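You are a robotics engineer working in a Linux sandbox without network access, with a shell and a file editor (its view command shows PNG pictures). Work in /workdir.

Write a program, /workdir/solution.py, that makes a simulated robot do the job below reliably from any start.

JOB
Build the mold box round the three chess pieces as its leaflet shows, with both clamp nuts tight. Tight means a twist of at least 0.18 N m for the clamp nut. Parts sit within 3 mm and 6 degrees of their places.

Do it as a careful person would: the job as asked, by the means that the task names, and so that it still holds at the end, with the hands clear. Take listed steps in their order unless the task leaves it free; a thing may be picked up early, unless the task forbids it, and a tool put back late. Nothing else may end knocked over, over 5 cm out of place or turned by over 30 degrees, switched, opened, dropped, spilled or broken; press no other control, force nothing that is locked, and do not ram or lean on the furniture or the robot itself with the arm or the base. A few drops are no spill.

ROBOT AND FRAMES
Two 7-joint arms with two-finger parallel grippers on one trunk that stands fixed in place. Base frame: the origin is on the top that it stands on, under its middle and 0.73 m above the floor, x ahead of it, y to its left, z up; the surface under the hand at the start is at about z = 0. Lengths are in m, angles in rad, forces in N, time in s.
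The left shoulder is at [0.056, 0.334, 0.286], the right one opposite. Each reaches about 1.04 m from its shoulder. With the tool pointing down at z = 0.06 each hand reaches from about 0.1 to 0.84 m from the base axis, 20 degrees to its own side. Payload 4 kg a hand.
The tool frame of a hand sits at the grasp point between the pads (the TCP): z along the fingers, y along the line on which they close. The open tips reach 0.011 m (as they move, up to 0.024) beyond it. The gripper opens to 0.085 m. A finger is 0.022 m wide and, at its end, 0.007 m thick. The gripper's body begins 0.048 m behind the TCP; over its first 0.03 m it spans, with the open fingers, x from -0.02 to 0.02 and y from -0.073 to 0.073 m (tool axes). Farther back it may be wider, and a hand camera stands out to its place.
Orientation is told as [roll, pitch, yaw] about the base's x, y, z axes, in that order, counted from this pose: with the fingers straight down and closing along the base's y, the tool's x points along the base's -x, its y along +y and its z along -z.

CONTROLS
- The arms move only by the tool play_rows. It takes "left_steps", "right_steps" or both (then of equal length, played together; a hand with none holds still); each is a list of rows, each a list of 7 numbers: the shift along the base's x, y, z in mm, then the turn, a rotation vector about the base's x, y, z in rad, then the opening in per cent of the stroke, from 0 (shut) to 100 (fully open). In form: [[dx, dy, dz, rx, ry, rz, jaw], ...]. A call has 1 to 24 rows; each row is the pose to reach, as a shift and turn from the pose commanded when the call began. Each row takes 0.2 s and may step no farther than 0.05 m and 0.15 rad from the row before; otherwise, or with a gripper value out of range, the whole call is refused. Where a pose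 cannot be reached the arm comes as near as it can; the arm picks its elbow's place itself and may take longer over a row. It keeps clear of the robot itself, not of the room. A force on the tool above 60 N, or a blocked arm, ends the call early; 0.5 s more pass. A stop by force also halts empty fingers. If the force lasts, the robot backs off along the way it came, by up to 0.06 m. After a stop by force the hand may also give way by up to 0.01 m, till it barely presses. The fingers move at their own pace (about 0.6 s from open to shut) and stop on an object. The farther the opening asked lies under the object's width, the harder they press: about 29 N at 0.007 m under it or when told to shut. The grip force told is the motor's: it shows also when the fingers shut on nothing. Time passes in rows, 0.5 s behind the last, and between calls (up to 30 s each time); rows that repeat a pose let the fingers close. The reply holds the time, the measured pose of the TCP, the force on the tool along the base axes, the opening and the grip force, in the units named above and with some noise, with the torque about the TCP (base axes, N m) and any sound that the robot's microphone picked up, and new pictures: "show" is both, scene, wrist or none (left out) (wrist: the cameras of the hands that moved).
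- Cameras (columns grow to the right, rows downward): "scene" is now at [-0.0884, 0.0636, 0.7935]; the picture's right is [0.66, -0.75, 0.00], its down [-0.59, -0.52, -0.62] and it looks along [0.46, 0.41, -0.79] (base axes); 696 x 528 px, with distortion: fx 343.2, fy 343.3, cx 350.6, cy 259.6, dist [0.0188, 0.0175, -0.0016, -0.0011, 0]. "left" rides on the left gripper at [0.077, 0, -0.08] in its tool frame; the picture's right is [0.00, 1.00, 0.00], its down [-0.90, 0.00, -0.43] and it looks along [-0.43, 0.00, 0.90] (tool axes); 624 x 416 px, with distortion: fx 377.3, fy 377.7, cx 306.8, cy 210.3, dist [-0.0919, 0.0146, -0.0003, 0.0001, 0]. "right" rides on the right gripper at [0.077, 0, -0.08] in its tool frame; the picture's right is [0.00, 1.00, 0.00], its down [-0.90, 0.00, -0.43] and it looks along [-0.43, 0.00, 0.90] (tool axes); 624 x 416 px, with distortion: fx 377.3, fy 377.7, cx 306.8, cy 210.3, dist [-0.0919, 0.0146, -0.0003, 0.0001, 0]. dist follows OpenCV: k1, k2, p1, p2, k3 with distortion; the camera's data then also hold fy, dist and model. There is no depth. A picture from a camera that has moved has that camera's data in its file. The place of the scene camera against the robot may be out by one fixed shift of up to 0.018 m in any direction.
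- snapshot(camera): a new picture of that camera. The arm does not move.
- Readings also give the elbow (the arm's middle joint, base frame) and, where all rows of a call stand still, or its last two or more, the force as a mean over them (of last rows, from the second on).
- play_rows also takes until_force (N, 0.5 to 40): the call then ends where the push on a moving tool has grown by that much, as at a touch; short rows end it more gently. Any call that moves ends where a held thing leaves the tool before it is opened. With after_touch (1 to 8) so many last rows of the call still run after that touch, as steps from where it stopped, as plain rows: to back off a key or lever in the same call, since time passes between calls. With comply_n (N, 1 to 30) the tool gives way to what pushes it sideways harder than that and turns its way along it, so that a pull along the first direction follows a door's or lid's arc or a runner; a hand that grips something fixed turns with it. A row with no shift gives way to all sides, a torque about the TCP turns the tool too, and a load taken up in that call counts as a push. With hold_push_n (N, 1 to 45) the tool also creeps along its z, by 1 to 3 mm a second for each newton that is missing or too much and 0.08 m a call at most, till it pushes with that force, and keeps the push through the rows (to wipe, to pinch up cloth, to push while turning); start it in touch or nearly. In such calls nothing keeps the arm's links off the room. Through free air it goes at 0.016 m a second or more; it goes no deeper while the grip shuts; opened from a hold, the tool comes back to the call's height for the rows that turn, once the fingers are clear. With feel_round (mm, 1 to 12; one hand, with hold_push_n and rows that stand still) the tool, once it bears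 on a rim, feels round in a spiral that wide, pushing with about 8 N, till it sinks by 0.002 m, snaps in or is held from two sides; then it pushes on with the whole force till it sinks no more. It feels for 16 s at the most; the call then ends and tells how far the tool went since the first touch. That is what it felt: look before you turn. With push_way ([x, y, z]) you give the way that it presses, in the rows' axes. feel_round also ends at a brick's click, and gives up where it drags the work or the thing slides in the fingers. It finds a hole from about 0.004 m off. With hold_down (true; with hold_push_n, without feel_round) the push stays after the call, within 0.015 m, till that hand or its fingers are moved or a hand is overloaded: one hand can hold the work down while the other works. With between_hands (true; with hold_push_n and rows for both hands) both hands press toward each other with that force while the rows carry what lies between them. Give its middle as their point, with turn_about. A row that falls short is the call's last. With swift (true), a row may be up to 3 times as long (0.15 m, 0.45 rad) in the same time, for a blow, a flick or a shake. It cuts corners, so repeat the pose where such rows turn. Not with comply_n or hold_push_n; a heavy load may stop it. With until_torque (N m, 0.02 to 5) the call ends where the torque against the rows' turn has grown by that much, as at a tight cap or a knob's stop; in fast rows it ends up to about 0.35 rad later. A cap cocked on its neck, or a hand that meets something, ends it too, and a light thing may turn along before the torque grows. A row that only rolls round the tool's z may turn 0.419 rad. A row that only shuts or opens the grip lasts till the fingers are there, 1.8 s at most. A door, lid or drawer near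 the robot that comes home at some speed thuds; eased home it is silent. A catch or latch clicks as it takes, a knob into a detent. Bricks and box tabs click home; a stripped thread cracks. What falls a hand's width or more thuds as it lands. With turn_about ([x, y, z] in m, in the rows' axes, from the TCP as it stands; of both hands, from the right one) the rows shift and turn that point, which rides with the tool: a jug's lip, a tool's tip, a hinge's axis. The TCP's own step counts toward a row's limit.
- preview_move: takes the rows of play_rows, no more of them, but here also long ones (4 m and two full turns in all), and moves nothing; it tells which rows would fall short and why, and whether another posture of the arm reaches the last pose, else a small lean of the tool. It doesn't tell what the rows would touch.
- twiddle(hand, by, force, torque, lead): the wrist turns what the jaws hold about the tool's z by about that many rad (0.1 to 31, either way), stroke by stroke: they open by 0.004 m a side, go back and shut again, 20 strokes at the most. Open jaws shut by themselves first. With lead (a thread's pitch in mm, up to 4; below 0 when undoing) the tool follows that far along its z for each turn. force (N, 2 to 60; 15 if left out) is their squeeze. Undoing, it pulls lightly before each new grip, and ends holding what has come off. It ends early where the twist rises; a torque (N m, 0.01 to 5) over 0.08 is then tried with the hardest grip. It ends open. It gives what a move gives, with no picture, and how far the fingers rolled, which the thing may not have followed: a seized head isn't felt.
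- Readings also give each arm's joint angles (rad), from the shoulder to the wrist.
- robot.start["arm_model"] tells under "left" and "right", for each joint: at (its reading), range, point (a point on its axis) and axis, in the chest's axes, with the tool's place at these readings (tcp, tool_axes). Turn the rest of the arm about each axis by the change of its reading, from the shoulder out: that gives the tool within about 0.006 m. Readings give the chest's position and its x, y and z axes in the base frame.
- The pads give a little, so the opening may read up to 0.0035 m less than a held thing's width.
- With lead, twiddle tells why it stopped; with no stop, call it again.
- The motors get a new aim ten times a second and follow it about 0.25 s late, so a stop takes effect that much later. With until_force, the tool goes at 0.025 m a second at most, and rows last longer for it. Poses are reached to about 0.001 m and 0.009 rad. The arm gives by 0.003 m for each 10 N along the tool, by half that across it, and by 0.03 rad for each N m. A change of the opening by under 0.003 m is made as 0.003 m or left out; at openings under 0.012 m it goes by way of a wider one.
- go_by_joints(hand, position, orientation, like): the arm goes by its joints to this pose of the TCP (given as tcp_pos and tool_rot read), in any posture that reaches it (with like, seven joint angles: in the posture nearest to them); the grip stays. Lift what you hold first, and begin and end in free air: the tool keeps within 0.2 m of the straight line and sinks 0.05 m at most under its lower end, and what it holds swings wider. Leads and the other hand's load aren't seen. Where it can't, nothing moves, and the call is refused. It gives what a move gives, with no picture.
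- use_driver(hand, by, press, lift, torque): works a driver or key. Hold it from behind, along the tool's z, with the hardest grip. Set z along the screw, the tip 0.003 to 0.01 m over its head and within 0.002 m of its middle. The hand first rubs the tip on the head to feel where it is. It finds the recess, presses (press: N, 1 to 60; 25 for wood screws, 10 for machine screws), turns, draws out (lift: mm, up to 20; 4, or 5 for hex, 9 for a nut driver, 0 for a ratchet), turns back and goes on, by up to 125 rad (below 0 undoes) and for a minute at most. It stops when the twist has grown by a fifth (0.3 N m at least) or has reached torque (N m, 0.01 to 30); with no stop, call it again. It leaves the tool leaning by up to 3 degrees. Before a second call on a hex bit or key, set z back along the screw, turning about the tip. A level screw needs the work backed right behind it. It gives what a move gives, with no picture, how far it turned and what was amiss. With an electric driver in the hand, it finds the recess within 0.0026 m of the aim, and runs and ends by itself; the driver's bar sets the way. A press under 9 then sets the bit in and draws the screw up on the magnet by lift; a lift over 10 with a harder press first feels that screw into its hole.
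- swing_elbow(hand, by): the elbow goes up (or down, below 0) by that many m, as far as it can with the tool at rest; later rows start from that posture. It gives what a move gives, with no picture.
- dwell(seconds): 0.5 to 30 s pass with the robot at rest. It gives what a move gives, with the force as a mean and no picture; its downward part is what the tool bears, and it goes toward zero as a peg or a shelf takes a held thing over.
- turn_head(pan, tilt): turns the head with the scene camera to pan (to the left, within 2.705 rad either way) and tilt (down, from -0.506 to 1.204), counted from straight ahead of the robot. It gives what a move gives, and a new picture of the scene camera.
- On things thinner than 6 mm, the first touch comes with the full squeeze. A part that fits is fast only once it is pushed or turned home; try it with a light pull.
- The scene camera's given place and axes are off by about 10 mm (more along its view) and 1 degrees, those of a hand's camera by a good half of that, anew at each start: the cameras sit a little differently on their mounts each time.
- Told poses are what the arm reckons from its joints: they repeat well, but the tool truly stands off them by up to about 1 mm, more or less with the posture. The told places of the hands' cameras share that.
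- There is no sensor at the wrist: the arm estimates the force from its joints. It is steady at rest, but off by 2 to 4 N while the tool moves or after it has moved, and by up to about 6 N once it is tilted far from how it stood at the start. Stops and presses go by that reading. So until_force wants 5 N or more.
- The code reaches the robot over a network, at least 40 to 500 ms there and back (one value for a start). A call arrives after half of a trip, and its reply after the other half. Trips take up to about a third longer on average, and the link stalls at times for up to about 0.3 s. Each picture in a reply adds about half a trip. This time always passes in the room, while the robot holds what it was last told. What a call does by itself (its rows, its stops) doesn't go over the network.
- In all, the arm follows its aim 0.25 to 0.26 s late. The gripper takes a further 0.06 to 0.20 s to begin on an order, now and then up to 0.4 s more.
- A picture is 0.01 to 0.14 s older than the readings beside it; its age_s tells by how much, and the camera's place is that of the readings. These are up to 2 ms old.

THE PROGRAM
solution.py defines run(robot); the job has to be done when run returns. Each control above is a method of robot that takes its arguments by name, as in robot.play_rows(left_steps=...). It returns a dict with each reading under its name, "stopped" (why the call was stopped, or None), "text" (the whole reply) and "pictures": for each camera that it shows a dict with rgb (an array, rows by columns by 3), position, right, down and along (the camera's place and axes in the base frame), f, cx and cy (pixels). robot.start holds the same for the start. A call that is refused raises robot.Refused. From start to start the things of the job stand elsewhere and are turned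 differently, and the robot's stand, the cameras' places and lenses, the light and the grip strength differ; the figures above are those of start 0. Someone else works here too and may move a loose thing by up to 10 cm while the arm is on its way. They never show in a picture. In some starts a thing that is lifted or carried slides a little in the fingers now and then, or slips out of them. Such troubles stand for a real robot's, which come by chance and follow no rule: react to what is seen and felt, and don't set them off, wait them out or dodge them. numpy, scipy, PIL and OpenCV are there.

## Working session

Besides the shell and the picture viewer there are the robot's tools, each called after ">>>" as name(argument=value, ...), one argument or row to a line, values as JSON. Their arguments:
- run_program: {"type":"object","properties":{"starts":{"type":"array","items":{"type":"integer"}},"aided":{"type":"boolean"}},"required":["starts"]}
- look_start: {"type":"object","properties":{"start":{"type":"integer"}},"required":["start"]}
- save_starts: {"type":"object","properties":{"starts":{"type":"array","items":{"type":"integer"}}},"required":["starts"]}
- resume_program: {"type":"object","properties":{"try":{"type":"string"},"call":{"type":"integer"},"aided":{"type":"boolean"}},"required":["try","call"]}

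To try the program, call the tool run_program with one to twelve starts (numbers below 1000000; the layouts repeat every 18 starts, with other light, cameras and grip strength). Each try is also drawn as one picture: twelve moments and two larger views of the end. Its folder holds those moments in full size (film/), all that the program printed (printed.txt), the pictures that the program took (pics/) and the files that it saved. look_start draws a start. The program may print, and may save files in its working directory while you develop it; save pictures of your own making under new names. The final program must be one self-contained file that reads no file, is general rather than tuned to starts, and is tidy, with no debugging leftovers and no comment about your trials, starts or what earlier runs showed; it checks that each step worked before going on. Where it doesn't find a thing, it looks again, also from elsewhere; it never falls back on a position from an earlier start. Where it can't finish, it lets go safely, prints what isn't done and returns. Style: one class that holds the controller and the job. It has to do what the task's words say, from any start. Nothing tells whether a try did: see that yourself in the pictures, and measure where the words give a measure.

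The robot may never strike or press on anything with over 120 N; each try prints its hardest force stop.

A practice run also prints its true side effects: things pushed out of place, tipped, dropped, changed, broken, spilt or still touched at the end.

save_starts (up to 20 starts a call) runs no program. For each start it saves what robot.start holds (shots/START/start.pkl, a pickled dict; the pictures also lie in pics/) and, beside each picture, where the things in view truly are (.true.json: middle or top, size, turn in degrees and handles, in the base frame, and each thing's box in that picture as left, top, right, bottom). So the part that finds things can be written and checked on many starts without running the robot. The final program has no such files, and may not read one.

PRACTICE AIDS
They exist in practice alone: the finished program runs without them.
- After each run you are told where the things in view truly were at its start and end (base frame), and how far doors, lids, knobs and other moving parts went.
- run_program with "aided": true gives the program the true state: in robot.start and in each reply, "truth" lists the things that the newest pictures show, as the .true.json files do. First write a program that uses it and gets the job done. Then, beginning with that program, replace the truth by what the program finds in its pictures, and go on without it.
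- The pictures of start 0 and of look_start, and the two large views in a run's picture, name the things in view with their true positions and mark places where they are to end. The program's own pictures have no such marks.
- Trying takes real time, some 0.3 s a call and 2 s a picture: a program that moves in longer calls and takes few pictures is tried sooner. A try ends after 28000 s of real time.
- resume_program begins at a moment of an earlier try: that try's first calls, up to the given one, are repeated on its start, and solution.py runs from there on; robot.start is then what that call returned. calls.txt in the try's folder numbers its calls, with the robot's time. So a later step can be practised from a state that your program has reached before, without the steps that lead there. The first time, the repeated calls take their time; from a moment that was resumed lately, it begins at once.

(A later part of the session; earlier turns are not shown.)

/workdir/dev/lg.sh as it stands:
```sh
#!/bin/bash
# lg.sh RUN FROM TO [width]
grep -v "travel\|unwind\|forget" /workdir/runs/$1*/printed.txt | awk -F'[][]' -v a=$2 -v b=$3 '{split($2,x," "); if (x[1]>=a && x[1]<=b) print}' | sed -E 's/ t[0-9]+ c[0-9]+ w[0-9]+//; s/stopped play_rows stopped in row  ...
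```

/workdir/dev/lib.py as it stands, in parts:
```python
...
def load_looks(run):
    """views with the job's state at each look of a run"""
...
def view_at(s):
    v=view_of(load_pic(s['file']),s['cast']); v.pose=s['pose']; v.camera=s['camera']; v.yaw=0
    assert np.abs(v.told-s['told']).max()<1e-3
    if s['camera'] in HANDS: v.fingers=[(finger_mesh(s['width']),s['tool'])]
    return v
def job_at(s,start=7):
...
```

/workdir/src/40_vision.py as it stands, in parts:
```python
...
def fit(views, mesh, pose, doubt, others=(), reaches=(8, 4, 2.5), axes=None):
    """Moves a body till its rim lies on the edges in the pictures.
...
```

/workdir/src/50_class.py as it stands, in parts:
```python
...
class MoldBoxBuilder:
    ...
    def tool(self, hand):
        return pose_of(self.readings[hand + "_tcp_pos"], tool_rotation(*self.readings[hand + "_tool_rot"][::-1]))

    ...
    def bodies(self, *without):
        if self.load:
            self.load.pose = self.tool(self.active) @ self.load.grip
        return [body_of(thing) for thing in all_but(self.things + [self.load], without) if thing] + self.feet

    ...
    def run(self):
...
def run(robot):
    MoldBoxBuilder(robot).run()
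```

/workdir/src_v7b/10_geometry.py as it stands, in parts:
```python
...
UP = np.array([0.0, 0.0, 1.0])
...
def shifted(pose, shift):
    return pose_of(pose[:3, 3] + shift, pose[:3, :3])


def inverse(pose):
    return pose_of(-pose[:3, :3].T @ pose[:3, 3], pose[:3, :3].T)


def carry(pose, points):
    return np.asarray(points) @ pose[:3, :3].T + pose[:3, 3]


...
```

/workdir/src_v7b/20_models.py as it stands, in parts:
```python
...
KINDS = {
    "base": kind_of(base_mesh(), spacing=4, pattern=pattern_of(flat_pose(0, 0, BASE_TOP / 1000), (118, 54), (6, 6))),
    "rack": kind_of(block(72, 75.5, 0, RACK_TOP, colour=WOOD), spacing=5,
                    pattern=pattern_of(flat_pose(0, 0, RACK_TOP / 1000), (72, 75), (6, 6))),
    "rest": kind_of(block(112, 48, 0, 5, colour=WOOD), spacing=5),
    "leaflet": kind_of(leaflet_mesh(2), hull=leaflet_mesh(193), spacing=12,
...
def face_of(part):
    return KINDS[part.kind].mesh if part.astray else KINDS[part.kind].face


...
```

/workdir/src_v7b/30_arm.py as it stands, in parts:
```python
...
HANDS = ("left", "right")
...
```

```bash
cd /workdir; dev/lg.sh 039_start129 36 170 200 | grep -v "plan_step\|track base" | head -90
```

```text
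[ 54] leaflet [448. 500.8 2.1] [ -0.6 0.3 -89. ] False 
[ 54] leaflet [ 458.7 -186.3 -0.1] [ -0.2 0.1 -85.7] False 
[ 54] base [320. 479.6 0. ] [ 0. 0. -89.9] False err [-0. -0.4 -0.5] yaw 0 tilt 0
[ 54] frame [180.1 479.7 13.7] [ 0.4 1.1 90.2] False err [ 0.1 -0.2 1.7] yaw -180 tilt 0
[ 54] rest [180.1 479.7 0. ] [ 0. 0. 90.2] False 
[ 54] rack [325.3 714.7 0. ] [0. 0. 0.1] False 
[ 54] short wall [325.4 654.7 4. ] [0. 0. 0.1] False err [ 0.4 -0.3 0. ] yaw 0 tilt 0
[ 54] long wall [325.3 694.7 4. ] [0. 0. 0.1] False err [ 0.3 -0.3 0. ] yaw 0 tilt 0
[ 54] short wall [325.2 734.7 4. ] [0. 0. 0.1] False err [ 0.2 -0.3 0. ] yaw 0 tilt 0
[ 54] long wall [325.1 774.7 4. ] [0. 0. 0.1] False err [ 0.1 79.7 0. ] yaw 0 tilt 0
[ 54] pawn [412.6 442.2 -0.2] [-0. -0. 0.] False err [-0.4 0.2 -0. ] yaw -102 tilt 0
[ 54] bishop [303.6 273.1 -0.1] [-0. -0. 0.] False err [-0.4 0.1 -0.6] yaw -173 tilt 0
[ 54] rook [389.9 312. 0. ] [-0. 0. 0.] True err [-1.1 -0. -1.5] yaw 74 tilt 0
[ 54] nut [125.9 688.9 -0.2] [-0. -0. 0.] False err [-0.1 -0.1 -0.2] yaw 17 tilt 0
[ 54] nut [ 74.8 683.4 -0. ] [-0. 0. -0.] False err [-0.2 -0.6 -0. ] yaw 97 tilt 0
[ 54] post [215. 278.4 0. ] [ 0. -0. -17.] False err [-1. 0.4 -0.5] yaw 1 tilt 0
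[ 54] post [149.1 316.4 -0. ] [ -0. 0. 168.6] False err [ 0.1 -0.6 -0.5] yaw -1 tilt 0
[ 54] post [209.2 210.1 -0. ] [ 0. 0. -156.5] False err [ 0.2 0.1 -0.5] yaw -1 tilt 0
[ 54] post [379.9 199.7 -0. ] [ -0. -0. 120.9] False err [ 0.9 -0.3 -0.5] yaw -0 tilt 0
[ 54] plan rook [0.39 0.312] 0.89 left lean 0/0 w27 -> base [0.32 0.519 0.011] tilt 0
[ 56] measure rook True [390.7 311.2 0. ] [-0. 0. -0.] err [-0.2 -0.7 -1.5] yaw 74 tilt 0
[ 56] approached rook [0.391 0.311] 0.85 left lean 0/0 w27 -> base [0.32 0.519 0.011] tilt 0
[ 59] shows rook True [-0.3 0.3 -0. ] err [-0.5 -0.4 -1.5] yaw 74 tilt 0
[ 62] picked rook width 0.0268 grip [-0.3 0.1 54.1] [180. -0. 89.9]
[ 64] grip [-0.5 0.1 53.9] [-179.9 -0. 89.9] 0.96 108 0.33 w 0.0268 err [ 0.2 -0.3 -1.1] yaw 74 tilt 0
[ 68] TOUCH row 3 [0.3202, 0.5192, 0.075] [-0.9, 0.1, -1.1] 0.0268
[ 69] feel t since the first touch: [-0.001, -0.0006, -0.0001] | chest position: [0.0001, 0.0001, 0.2857] | chest axes: [[1.0, 0.0, 0.0001], [0.0, 1.0, 0.0001], [-0.0001, -0.0001, 1.0]] | head pan, ti
[ 70] TOUCH row 3 [0.3192, 0.519, 0.0749] [-0.7, 0.3, -2.1] 0.0268
[ 71] stopped play_rows stopped in row 11 (left hand): the held thing left the tool; the commanded pose is now the measured one [0.3191, 0.5192, 0.1661] [-0.9, 0.0, -0.7] 0.0
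[ 71] TROUBLE RuntimeError('the rook slipped out of the fingers')
[ 74] inspected
[ 85] SETTLE pawn [412.5 441.6 0. ] [ 0.1 0. -118.3] err [-0.5 -0.4 0.2] yaw 140 tilt 0
[ 85] examined ['rook', 'pawn'] [0.409 0.451 0.02 ]
[ 92] SETTLE rook [323.2 481.8 29.3] [108.5 -71.2 -18.2] astray err [-0. 0.4 -0.1] yaw -98 tilt 96
[ 92] examined ['rook'] [0.323 0.459 0.02 ]
[ 92] sought rook
[ 92] plan rook [0.323 0.482] 5.91 left lean 4/0 w27 -> table [0.193 0.721 0.021] tilt 100
[ 94] shows rook True [0.1 0.3 0. ] err [-0.1 0.8 -0.1] yaw -98 tilt 96
[ 94] measure rook True [323.3 482.1 29.3] [180. -84.1 -90.9] err [-0.1 0.8 -0.1] yaw -98 tilt 96
[ 94] approached rook [0.323 0.482] 5.90 left lean 4/0 w27 -> table [0.193 0.721 0.021] tilt 100
[ 97] shows rook True [ 0.3 -0. -0. ] err [ 0.2 0.7 -0.2] yaw -98 tilt 96
[100] stopped play_rows stopped in row 9 (left hand): the held thing left the tool; the commanded pose is now the measured one [0.3226, 0.4374, 0.1427] [-0.1, -0.1, -0.9] 0.0
[100] TROUBLE RuntimeError('the rook slipped out of the fingers')
[103] inspected
[112] SETTLE rook [323.9 482.4 29.7] [-166.9 82.7 101.8] astray err [ 0.3 0.1 -0.2] yaw -101 tilt 97
[112] examined ['rook'] [0.323 0.461 0.02 ]
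[112] sought rook
[112] plan rook [0.324 0.482] 5.96 left lean 3/0 w27 -> table [0.193 0.721 0.021] tilt 100
[114] shows rook True [-0.4 0.2 0.1] err [-0.2 0.4 -0.2] yaw -102 tilt 97
[114] measure rook True [323.5 482.7 29.8] [-180. -82.9 -91.8] err [-0.2 0.4 -0.2] yaw -102 tilt 97
[114] approached rook [0.324 0.483] 5.95 left lean 3/0 w27 -> table [0.193 0.721 0.021] tilt 100
[117] shows rook True [ 0.3 0.2 -0. ] err [ 0.1 0.6 -0.2] yaw -102 tilt 97
[120] stopped play_rows stopped in row 7 (left hand): the held thing left the tool; the commanded pose is now the measured one [0.3225, 0.438, 0.1141] [0.0, 1.6, -0.5] 0.0
[120] TROUBLE RuntimeError('the rook slipped out of the fingers')
[124] inspected
[133] SETTLE rook [317.8 480.9 28.6] [-89.6 -46.9 33.5] astray err [-0.3 -0.6 -0.3] yaw -39 tilt 89
[133] examined ['rook'] [0.305 0.501 0.02 ]
[133] sought rook
[133] plan rook [0.318 0.481] 5.49 left lean 0/10 w27 -> table [0.193 0.721 0.021] tilt 100
[135] shows rook True [-0.1 -0. 0.1] err [-0.5 -0.6 -0.2] yaw -39 tilt 89
[135] measure rook True [317.7 480.9 28.7] [ -0.4 -89.7 -55.7] err [-0.5 -0.6 -0.2] yaw -39 tilt 89
[135] approached rook [0.318 0.481] 5.48 left lean 0/10 w27 -> table [0.193 0.721 0.021] tilt 100
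[138] shows rook True [ 0.2 0.3 -0.3] err [-0.2 -0.3 -0.4] yaw -39 tilt 89
[141] picked rook width 0.0268 grip [-46.5 0.3 18.8] [-158.8 89.7 -158.7]
[145] delivered rook table [193.3 720.9 21. ] [180. 80. -60.]
[146] filled [('resin rook', array([-260.6, -139.6, 16. ]), 97, [-0.005, 0.037]), ('resin bishop', array([207.2, -15.7, 28. ]), 0, [0.0, 0.055]), ('resin pawn', array([38., 93., 22.]), 0, [0.0, 0.045]
[153] SETTLE rook [193.3 720.6 19.2] [ 97.7 -16. -152. ] astray err [ 0.6 -0.3 0.1] yaw 0 tilt 97
[153] examined ['rook'] [0.182 0.741 0.017]
[153] plan rook [0.193 0.721] 3.77 left lean 47/50 w27 -> table [0.182 0.741 0. ] tilt 0
[156] shows rook True [ 0.2 -0.9 -0. ] err [ 0.9 -1.1 0.1] yaw -0 tilt 97
[156] measure rook True [193.5 719.6 19.2] [180. -82.6 119.8] err [ 0.9 -1.1 0.1] yaw -0 tilt 97
[156] approached rook [0.194 0.72 ] 3.71 left lean 47/50 w27 -> table [0.182 0.741 0. ] tilt 0
[159] shows rook True [ 0.1 -0.1 -0. ] err [ 0.9 -1.3 0.1] yaw -0 tilt 97
[162] stopped play_rows stopped in row 7 (left hand): the held thing left the tool; the commanded pose is now the measured one [0.1678, 0.7632, 0.1058] [2.0, 1.3, 0.2] 0.0
[162] TROUBLE RuntimeError('the rook slipped out of the fingers')
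[165] end
```

```bash
cd /workdir; dev/lg.sh 039_start127 396 600 210 | grep -v "plan_step\|track base True\|filled\|travel" | head -120
```

```text
[396] grip [-0.6 0.4 69.6] [179.8 -0.1 -90.1] 1.0 104 0.17 w 0.02 err [ 0.8 -0.2 -1.1] yaw 0 tilt 1
[398] inserted post base [1.0, 1.2, 3.7]
[399] delivered post base [335. 498.1 8. ] [ 0. 0. -89.9]
[402] inspected
[402] plan short wall [0.376 0.685] 2.00 left lean 0/0 w5 -> base [0.37 0.498 0.016] tilt 0
[404] track rack True [376. 665.1 0. ] [0. 0. 0.2] 
[404] measure short wall True [375.9 685.1 4. ] [0. 0. 0.2] err [0.9 0.1 0. ] yaw 0 tilt 0
[404] approached short wall [0.376 0.685] 1.97 left lean 0/0 w5 -> base [0.37 0.498 0.016] tilt 0
[407] shows short wall True [0. 0. 0.] err [0.9 0.1 0. ] yaw 0 tilt 0
[408] drops at wall picks {np.int64(1)}
[411] DROPPED short wall 5 0.143
[411] TROUBLE RuntimeError('the short wall slipped out of the fingers')
[413] sits post [0.068 0.036] None
[416] inspected
[426] SETTLE short wall [375.6 686.7 3.6] [7.1 0. 0.2] astray err [ 0.6 0.3 -0.2] yaw 0 tilt 7
[426] examined ['short wall'] [0.376 0.68 0.02 ]
[426] sought short wall
[426] plan short wall [0.376 0.686] 3.82 left lean 7/0 w5 -> rack [0.376 0.685 0.004] tilt 0
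[428] shows short wall True [ 0.4 0.5 -0. ] err [ 1. 0.8 -0.2] yaw 0 tilt 7
[428] measure short wall True [376. 686.6 4. ] [ 7.1 -0. 0.2] err [ 1. 0.8 -0.2] yaw 0 tilt 7
[428] approached short wall [0.376 0.687] 3.72 left lean 7/0 w5 -> rack [0.376 0.685 0.004] tilt 0
[431] shows short wall True [-0.2 -0.2 0.1] err [ 0.9 0.6 -0. ] yaw 1 tilt 7
[434] picked short wall width 0.0049 grip [ 0.1 -0.1 61.1] [-179.6 -0.2 -0.1]
[435] stopped play_rows stopped in row 5 (left hand): the held thing left the tool; the commanded pose is now the measured one [0.3753, 0.6853, 0.173] [0.4, -0.8, -0.1] 0.0
[435] TROUBLE RuntimeError('the short wall slipped out of the fingers')
[438] inspected
[448] SETTLE short wall [375.2 685.5 69.9] [ 179.7 -35.2 -178.1] astray err [ 0.3 0. -0.4] yaw -179 tilt 55
[448] examined ['short wall'] [0.363 0.685 0.02 ]
[448] sought short wall
[448] plan short wall [0.375 0.685] 3.82 left lean 25/10 w5 -> rack [0.376 0.685 0.004] tilt 0
[451] shows short wall True [-0.1 -0.4 -0.1] err [ 0.2 -0.2 -0.5] yaw -180 tilt 55
[451] measure short wall True [375.1 685.1 69.8] [ 179.8 -35.2 -178.7] err [ 0.2 -0.2 -0.5] yaw -180 tilt 55
[451] approached short wall [0.375 0.685] 3.77 left lean 25/10 w5 -> rack [0.376 0.685 0.004] tilt 0
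[454] shows short wall True [-0. -0.1 -0. ] err [ 0.1 -0.3 -0.5] yaw -180 tilt 55
[457] picked short wall width 0.0049 grip [-2.8 -0.3 -1.7] [-0.5 10.2 0. ]
[459] track rack True [376.2 665.2 0. ] [0. 0. 0.2] 
[459] grip [-2.8 -0.3 -1.7] [-0.5 10.2 0. ] 0.56 148 0.89 w 0.0049 err [-0.2 0.1 -0.5] yaw 132 tilt 90
[461] track rack True [376.4 664.9 0. ] [0. 0. 0.2] 
[461] grip [-1.5 0. -1.2] [-0.6 10.3 0. ] 0.78 152 0.63 w 0.0049 err [-0.5 0.4 -1. ] yaw 64 tilt 90
[463] inserted short wall rack [-2.6, 2.7, 4.4]
[464] delivered short wall rack [376.3 684.9 4. ] [0. 0. 0.2]
[472] SETTLE short wall [376.2 685.5 8.2] [0.1 0.2 0.6] err [ 0.2 -0.1 1. ] yaw -90 tilt 90
[472] examined ['short wall'] [0.376 0.685 0.035]
[472] plan short wall [0.376 0.685] 1.98 left lean 0/0 w5 -> base [0.371 0.498 0.016] tilt 0
[474] track rack True [375.8 665.5 0. ] [0. 0. 0.2] 
[474] measure short wall True [375.6 685.5 4. ] [0. 0. 0.2] err [-0.4 0.5 1. ] yaw -90 tilt 90
[474] approached short wall [0.376 0.686] 1.96 left lean 0/0 w5 -> base [0.371 0.498 0.016] tilt 0
[477] shows short wall True [0. 0. 0.] err [-0.4 0.5 1. ] yaw -90 tilt 90
[478] SLIDE short wall 0.0074
[480] NOTE_SLIDE -0.0074
[481] stopped play_rows stopped in row 6 (left hand): the held thing left the tool; the commanded pose is now the measured one [0.3755, 0.6862, 0.1431] [1.0, 0.2, -0.2] 0.0
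[481] TROUBLE RuntimeError('the short wall slipped out of the fingers')
[484] inspected
[493] SETTLE short wall [369.9 684.9 70.5] [-180. -16.1 0.5] astray err [ 0.5 1. -0.3] yaw -180 tilt 106
[493] examined ['short wall'] [0.374 0.685 0.02 ]
[493] sought short wall
[493] plan short wall [0.37 0.685] 5.40 left lean 16/0 w5 -> rack [0.376 0.686 0.004] tilt 0
[495] shows short wall True [ 0.4 0.5 -0. ] err [ 0.8 1.4 -0.3] yaw -180 tilt 106
[495] measure short wall True [370.2 685.3 70.5] [-180. -16.1 0.3] err [ 0.8 1.4 -0.3] yaw -180 tilt 106
[495] approached short wall [0.37 0.685] 5.34 left lean 16/0 w5 -> rack [0.376 0.686 0.004] tilt 0
[498] shows short wall True [ 0.1 -0.3 0.2] err [ 0.9 1.1 -0.1] yaw -179 tilt 106
[501] picked short wall width 0.0049 grip [-0.3 -0.1 -1.7] [-0.2 -0.1 0.1]
[503] track rack True [376. 665.5 0. ] [0. 0. 0.2] 
[503] grip [ 0.5 -0.6 -1.5] [ 0. -0. 0.1] 0.99 132 0.17 w 0.0049 err [ 1.1 0.4 -0.9] yaw 170 tilt 90
[505] track rack True [375.6 665.2 0. ] [0. 0. 0.2] 
[505] grip [ 0.5 -0.6 -1.5] [ 0. -0. 0.1] 0.58 125 0.94 w 0.0049 err [-0.7 0.1 -0.1] yaw -139 tilt 90
[507] inserted short wall rack [2.1, 1.7, 1.6]
[508] delivered short wall rack [375.5 685.2 4. ] [0. 0. 0.2]
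[516] SETTLE short wall [375.5 685.6 4.8] [ 0.6 -0.2 0.9] err [0.5 0.2 1. ] yaw -101 tilt 90
[516] examined ['short wall'] [0.376 0.685 0.035]
[516] plan short wall [0.375 0.685] 1.99 left lean 0/0 w5 -> base [0.371 0.498 0.016] tilt 0
[518] track rack True [375.7 665.4 0. ] [0. 0. 0.2] 
[518] measure short wall True [375.6 685.4 4. ] [0. 0. 0.2] err [0.6 0.4 1. ] yaw -101 tilt 90
[518] approached short wall [0.376 0.685] 1.96 left lean 0/0 w5 -> base [0.371 0.498 0.016] tilt 0
[521] shows short wall True [0. 0. 0.] err [0.6 0.4 1. ] yaw -101 tilt 90
[522] SLIDE short wall 0.0075
[524] NOTE_SLIDE -0.0075
[525] picked short wall width 0.0049 grip [ 0.3 0.2 72.8] [-179.9 -0.2 -0. ]
[527] NOTE_SLIDE 0.009
[527] grip [ 0.7 -0.5 81.1] [179.7 -0.1 0. ] 0.86 161 0.49 w 0.0049 err [ 1.4 0.8 -0.2] yaw -92 tilt 90
[529] grip [ 0.7 -0. 80.6] [179.7 -0.1 0.1] 0.82 161 0.54 w 0.0049 err [ 1.3 0.7 -0.1] yaw -89 tilt 90
[531] TOUCH row 24 [0.3699, 0.4979, 0.0961] [0.3, 0.8, 1.2] 0.0049
[531] inserted short wall base [0.3, 0.8, 1.2]
[532] delivered short wall base [370.3 498.5 16. ] [0. 0. 0.3]
[535] pressed 0.1013 [0.3, 1.8, 0.2]
[537] sits post [-0.068 -0.036] False
[539] inspected
[539] plan short wall [0.376 0.605] 2.15 left lean 0/0 w5 -> base [0.371 0.362 0.016] tilt 0
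[541] track rack True [375.1 665.4 0. ] [0. 0. 0.2] 
[541] measure short wall True [375.4 605.4 4. ] [0. 0. 0.2] err [0.4 0.4 0. ] yaw 0 tilt 0
[541] approached short wall [0.375 0.605] 2.08 left lean 0/0 w5 -> base [0.371 0.362 0.016] tilt 0
[544] shows short wall True [0. 0. 0.] err [0.4 0.4 0. ] yaw 0 tilt 0
[547] picked short wall width 0.0049 grip [ 0.3 0.8 73.3] [179.6 -0. -0.2]
[549] grip [ 0.2 -0. 73.4] [179.3 0. -0.2] 0.91 143 0.35 w 0.0049 err [-0.1 0.4 -0.4] yaw 0 tilt 1
[551] grip [ 0.4 0.2 73.2] [179.5 0. -0.3] 0.84 148 0.5 w 0.0049 err [ 0.8 0.3 -0.2] yaw 0 tilt 0
[553] inserted short wall base [0.3, 1.0, 0.7]
[554] delivered short wall base [370.5 361.9 16. ] [0. 0. 0.2]
[557] pressed 0.1019 [0.8, 0.4, 1.1]
[559] plan long wall [0.375 0.725] 1.11 left lean 0/0 w5 -> base [0.406 0.43 0.016] tilt 0
[561] track rack False [375.1 665.4 0. ] [0. 0. 0.2] 
[561] track rack False [375.1 665.4 0. ] [0. 0. 0.2] 
[561] measure long wall False [374.9 725.4 4. ] [0. 0. 0.2] err [-0.1 0.4 0. ] yaw 0 tilt 0
[561] approached NONE
[561] plan long wall [0.375 0.645] 1.08 left lean 0/0 w5 -> base [0.406 0.43 0.016] tilt 0
[563] track rack True [374.3 665.4 0. ] [0. 0. 0.3] 
[563] measure long wall True [374.4 645.4 4. ] [0. 0. 0.3] err [-0.6 0.4 0. ] yaw 0 tilt 0
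[563] approached long wall [0.374 0.645] 1.08 left lean 0/0 w5 -> base [0.406 0.43 0.016] tilt 0
[566] shows long wall True [0. 0. 0.] err [-0.6 0.4 0. ] yaw 0 tilt 0
[569] picked long wall width 0.0041 grip [-0.1 0.1 60.7] [179.9 -0.1 -0.4]
[571] grip [ 3. 0. 61.2] [179.9 -0.1 -0.3] 0.58 253 0.95 w 0.0041 err [ 0.9 -2.9 21. ] yaw 0 tilt 0
[573] grip [ 3.2 -0.5 61.6] [179.8 -0.3 -0.3] 0.77 260 0.67 w 0.0041 err [ 0.6 -2.7 20.3] yaw 0 tilt 0
[575] TOUCH row 18 [0.4074, 0.4319, 0.0985] [0.7, -0.3, 1.0] 0.0041
[576] feel , 0.0, 0.0], [0.0, 1.0, 0.0], [0.0, 0.0, 1.0]] | head pan, tilt: [0.869, 1.0] | stopped in row 2 (left hand): it sank and bears again, or is held from two sides; the commanded pose is now the measure
[576] stopped play_rows stopped in row 2 (left hand): it sank and bears again, or is held from two sides; the commanded pose is now the measured one [0.404, 0.4318, 0.1] [0.2, 0.8, -0.4] 0.0032
[577] TOUCH row 3 [0.4051, 0.4309, 0.0995] [-0.1, 0.6, 0.4] 0.0032
[579] grip [ 3.3 0. 61.5] [179.9 -0.2 -0.3] 0.83 253 0.52 w 0.0032 err [-0.1 -2.8 22.6] yaw 1 tilt 2
[581] grip [ 2.4 -0.4 61.5] [179.9 -0.2 -0.3] 0.88 258 0.39 w 0.0032 err [-0.4 -2.2 22.3] yaw 0 tilt 2
[583] TOUCH row 15 [0.4076, 0.4313, 0.1078] [-0.2, -1.6, 2.4] 0.0032
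[584] feel , 0.0, 0.0], [0.0, 1.0, 0.0], [0.0, 0.0, 1.0]] | head pan, tilt: [0.869, 1.0] | stopped in row 2 (left hand): it sank and bears again, or is held from two sides; the commanded pose is now the measure
[584] stopped play_rows stopped in row 2 (left hand): it sank and bears again, or is held from two sides; the commanded pose is now the measured one [0.4079, 0.4285, 0.1086] [1.1, 1.4, -0.4] 0.0024
```

```bash
cd /workdir; grep -n "WALL_RELEASE\|RACK_TOP\|^TOUCH\|^SETBACKS\|^ROUNDS\|^TIME_LIMIT\|^SAG" src/[0-4]*.py src/50_class.py | head; sed -n 1,24p src/50_class.py; cd dev; cat > t69.py <<'E'
from lib import *
from multiprocessing import Pool
SL=(0,0.005,0.01,0.015,0.02)
def one(run):
    out=[]
    for s in load_looks(run):
        if s['load'] and s['load']['kind']=='long wall' and s['camera'] in HANDS and s['tool'][2,3]<0.25 and s['width']<0.01:
            J=job_at(s,int(run.split('start')[1])); v=view_at(s); part=J.load; tool=s['tool']
            pose=tool@getattr(part,'taken',part.grip)
            rs=[fit([v],face_of(part),shifted(pose,-UP*d),np.array([1.5,0.8,0.4,2,3,2])/1000,J.bodies(part),axes=tool) for d in SL]
            m=carry(pose,KINDS[part.kind].middle); ts=[t for t in (s['truth'] or []) if t['name']==part.kind]
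            t=min(ts,key=lambda t:np.linalg.norm(m-t['centre'])) if ts else None
            out.append((run,s['n'],[round(float(r.miss),2) for r in rs],[round(float((inverse(tool)@r.pose-inverse(tool)@pose)[0,3]*1000),1) for r in rs],t and (1000*tool[:3,:3].T@(t['centre']-m)).round(1).tolist(),round(s['width'],4)))
    return out
if __name__=='__main__':
    runs=[d.split('/')[-1] for d in sorted(glob.glob('/workdir/runs/03[0134789]_*'))]
    with Pool(2) as P: R=sum(P.map(one,runs),[])
    print(len(R))
    gain=lambda r:r[2][0]-min(r[2])
    for r in sorted(R,key=lambda r:-gain(r))[:16]: print(round(gain(r),2),*r)
    print()
    for r in sorted([r for r in R if r[4]],key=lambda r:-r[4][2])[:14]: print(round(gain(r),2),*r)
E
time python t69.py
```

```text
src/20_models.py:14:RACK_FLOOR, RACK_TOP = 4, 16
src/20_models.py:16:WALL_RELEASE = 20       # low enough that the wall does not jolt a post out of its socket as it drops
src/20_models.py:137:    "rack": kind_of(block(72, 75.5, 0, RACK_TOP, colour=WOOD), spacing=5,
src/20_models.py:138:                    pattern=pattern_of(flat_pose(0, 0, RACK_TOP / 1000), (72, 75), (6, 6))),
src/20_models.py:248:            + [seat("short wall", x, 0, BASE_TOP, 1, WALL_TOP - 1, WALL_RELEASE) for x in (-SOCKET_X, SOCKET_X)]
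src/20_models.py:249:            + [seat("long wall", 0, y, BASE_TOP, 0, WALL_TOP - 1, WALL_RELEASE) for y in (-SOCKET_Y, SOCKET_Y)]
src/20_models.py:258:                     (RACK_TOP - RACK_FLOOR) / 1000, astray=stance[2, 2] < 0.9)
src/50_class.py:11:TOUCH = 9               # N that end a careful descent
src/50_class.py:13:SAG = 0.02              # m by which a load that has shifted may hang lower
src/50_class.py:18:SETBACKS = 16           # how many steps may go wrong before the job is given up


# ----------------------------------------------------------------------------
# The job
# ----------------------------------------------------------------------------

FLIGHT = 0.112          # the least height of the hand and its load on their way, above the studs
HIGH = 0.42             # a height from which the arm may go by its joints, above the leaflets
MOST_LEAN = 1.08        # rad from straight down that the tool may lean
MOST_ROLL = 1.9         # rad that the upper arm may roll before it counts as turned over
TOUCH = 9               # N that end a careful descent
AWKWARD = 4.5           # the cost of a plan above which a stop on the way is thought of
SAG = 0.02              # m by which a load that has shifted may hang lower
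NEAR_SQUARE = 0.0614    # m between the pads: a short wall's height reads more than this, its width less
CRANK_OPENING = 0.036   # m between the pads as they swing round a nut
PITCH = 1.0             # mm a turn, of the studs' thread
SNUG, TIGHT, FIRM = 0.12, 0.18, 0.21    # N m: a nut that bears, the least that will do, and the aim
SETBACKS = 16           # how many steps may go wrong before the job is given up
ROUNDS, TIME_LIMIT = 120, 3600          # the most steps and seconds that it may take


class MoldBoxBuilder:
    """The controller and the job. A step that goes wrong raises RuntimeError and is tried anew."""

287
1.31 039_start127 587 [1.65, 0.5, 0.39, 0.35, 0.34] [3.1, 5.0, 2.4, 1.7, 0.9] [0.4, 0.5, 23.5] 0.0024
1.21 034_start130 652 [1.56, 0.93, 0.35, 0.37, 0.39] [1.3, 0.4, 0.3, -0.2, -0.7] [1.2, -0.1, -0.1] 0.0047
1.13 034_start130 526 [1.48, 0.35, 0.44, 0.43, 0.44] [0.8, -0.3, -0.2, -0.8, -1.3] [0.7, -0.2, -0.4] 0.0047
0.87 039_start126 312 [1.31, 0.48, 0.46, 0.44, 0.45] [0.9, 1.0, 0.6, 0.2, -0.3] [-0.1, 0.1, 0.4] 0.0048
0.77 039_start127 590 [1.26, 0.53, 0.49, 1.07, 1.03] [1.5, -0.0, -0.9, -0.7, -2.5] [1.1, 0.6, 23.4] 0.0024
0.64 039_start127 571 [0.98, 0.42, 0.36, 0.34, 1.12] [3.1, 2.7, 1.9, 1.2, 0.8] [0.1, 0.9, 21.5] 0.0041
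0.63 039_start127 598 [0.89, 0.36, 0.32, 0.29, 0.26] [3.2, 3.6, 3.1, 2.5, 1.8] [0.5, 0.9, 23.1] 0.0024
0.55 039_start126 266 [1.19, 0.81, 0.78, 0.69, 0.64] [1.4, 1.7, 1.3, 1.0, 1.2] [1.5, -4.7, -1.0] 0.0048
0.47 039_start127 573 [0.67, 0.28, 0.25, 0.22, 0.2] [3.3, 2.6, 1.8, 1.1, 0.3] [0.6, -0.0, 21.2] 0.0041
0.46 033_start124 390 [1.03, 0.57, 0.67, 0.59, 0.6] [1.1, 0.6, -0.1, -0.7, -1.4] [0.5, -0.4, -0.3] 0.0047
0.46 034_start130 524 [0.9, 0.44, 0.45, 0.48, 0.49] [0.6, -0.1, -0.7, -1.3, -1.8] [-0.2, -0.3, -0.1] 0.0047
0.42 031_start113 249 [0.68, 0.34, 0.27, 0.26, 0.27] [1.1, 0.8, -0.8, -1.3, -1.8] None 0.0048
0.41 034_start126 457 [0.8, 0.39, 0.42, 0.45, 0.48] [2.7, 2.0, 1.6, 1.2, 0.8] [0.7, -1.2, 0.2] 0.0048
0.39 033_start120 343 [0.84, 0.74, 0.67, 0.5, 0.45] [2.1, 1.5, 0.9, 0.3, -0.3] [1.9, -0.7, 0.1] 0.0048
0.38 039_start126 290 [0.67, 0.29, 0.64, 0.6, 0.65] [0.0, 1.8, 1.5, 1.1, 1.1] [1.2, -1.9, -0.9] 0.0048
0.36 034_start130 679 [0.79, 0.49, 0.46, 0.43, 0.43] [0.3, -0.2, -0.8, -1.5, -2.1] [-0.6, -0.3, 0.4] 0.0047

0.15 039_start127 600 [0.46, 1.21, 1.07, 0.31, 0.31] [1.8, 0.8, 0.9, 0.0, 3.1] [-0.1, -0.3, 23.8] 0.0024
1.31 039_start127 587 [1.65, 0.5, 0.39, 0.35, 0.34] [3.1, 5.0, 2.4, 1.7, 0.9] [0.4, 0.5, 23.5] 0.0024
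0.77 039_start127 590 [1.26, 0.53, 0.49, 1.07, 1.03] [1.5, -0.0, -0.9, -0.7, -2.5] [1.1, 0.6, 23.4] 0.0024
0.07 039_start127 579 [0.51, 0.46, 0.44, 0.44, 0.44] [3.4, 2.6, 1.9, 1.2, 0.4] [0.5, -0.2, 23.3] 0.0032
0.05 039_start127 581 [0.39, 0.36, 0.34, 0.34, 0.34] [2.4, 1.6, 0.8, 0.0, -0.8] [0.2, -0.7, 23.1] 0.0032
0.63 039_start127 598 [0.89, 0.36, 0.32, 0.29, 0.26] [3.2, 3.6, 3.1, 2.5, 1.8] [0.5, 0.9, 23.1] 0.0024
0.64 039_start127 571 [0.98, 0.42, 0.36, 0.34, 1.12] [3.1, 2.7, 1.9, 1.2, 0.8] [0.1, 0.9, 21.5] 0.0041
0.47 039_start127 573 [0.67, 0.28, 0.25, 0.22, 0.2] [3.3, 2.6, 1.8, 1.1, 0.3] [0.6, -0.0, 21.2] 0.0041
0.01 033_start122 334 [1.11, 1.11, 1.17, 1.16, 1.1] [0.0, 2.5, 5.0, 7.5, 10.0] [-18.2, -0.3, 9.8] 0.0049
0.07 030_start93 364 [0.35, 0.31, 0.31, 0.28, 0.33] [2.1, -4.6, -6.5, -9.1, -10.2] [17.2, -0.2, 9.4] 0.0048
0.06 033_start122 336 [1.27, 1.24, 1.21, 1.65, 1.62] [-1.5, 1.2, 7.1, 11.5, 13.5] [-18.2, -0.2, 9.0] 0.0049
0.01 030_start93 372 [0.38, 0.37, 0.37, 0.4, 0.43] [-2.1, -3.4, -6.4, -9.2, -10.3] [17.9, -0.1, 8.7] 0.0048
0.02 030_start93 362 [0.35, 0.37, 0.35, 0.33, 0.35] [-2.2, -4.0, -7.4, -8.5, -9.6] [18.9, -1.0, 8.3] 0.0048
0.01 030_start93 370 [0.33, 0.32, 0.43, 0.47, 0.48] [-0.7, -4.5, -6.5, -12.3, -13.4] [19.9, -0.5, 7.9] 0.0048
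real	0m23.305s
user	0m43.579s
sys	0m0.961s
```

```bash
cd /workdir; grep -n "run / 2\|SETBACKS\|ROUNDS\|TIME_LIMIT" src/*.py dev/hook.py; cat dev/build.sh
```

```text
src/50_class.py:18:SETBACKS = 16           # how many steps may go wrong before the job is given up
src/50_class.py:19:ROUNDS, TIME_LIMIT = 120, 3600          # the most steps and seconds that it may take
src/50_class.py:917:            return short < min(run / 2, max(0.005, run / 4))
src/50_class.py:1126:        for _ in range(ROUNDS):
src/50_class.py:1128:                if self.readings["t"] > TIME_LIMIT or not self.advance():
src/50_class.py:1134:                if len(troubles) >= SETBACKS or troubles[-4:] == 4 * troubles[-1:]:
dev/hook.py:83:TIME_LIMIT = 2300
#!/bin/bash
cd /workdir; cat src/*.py > solution.py; for h in "$@"; do cat dev/$h >> solution.py; done; python3 -c "import ast;ast.parse(open('solution.py').read())"
```

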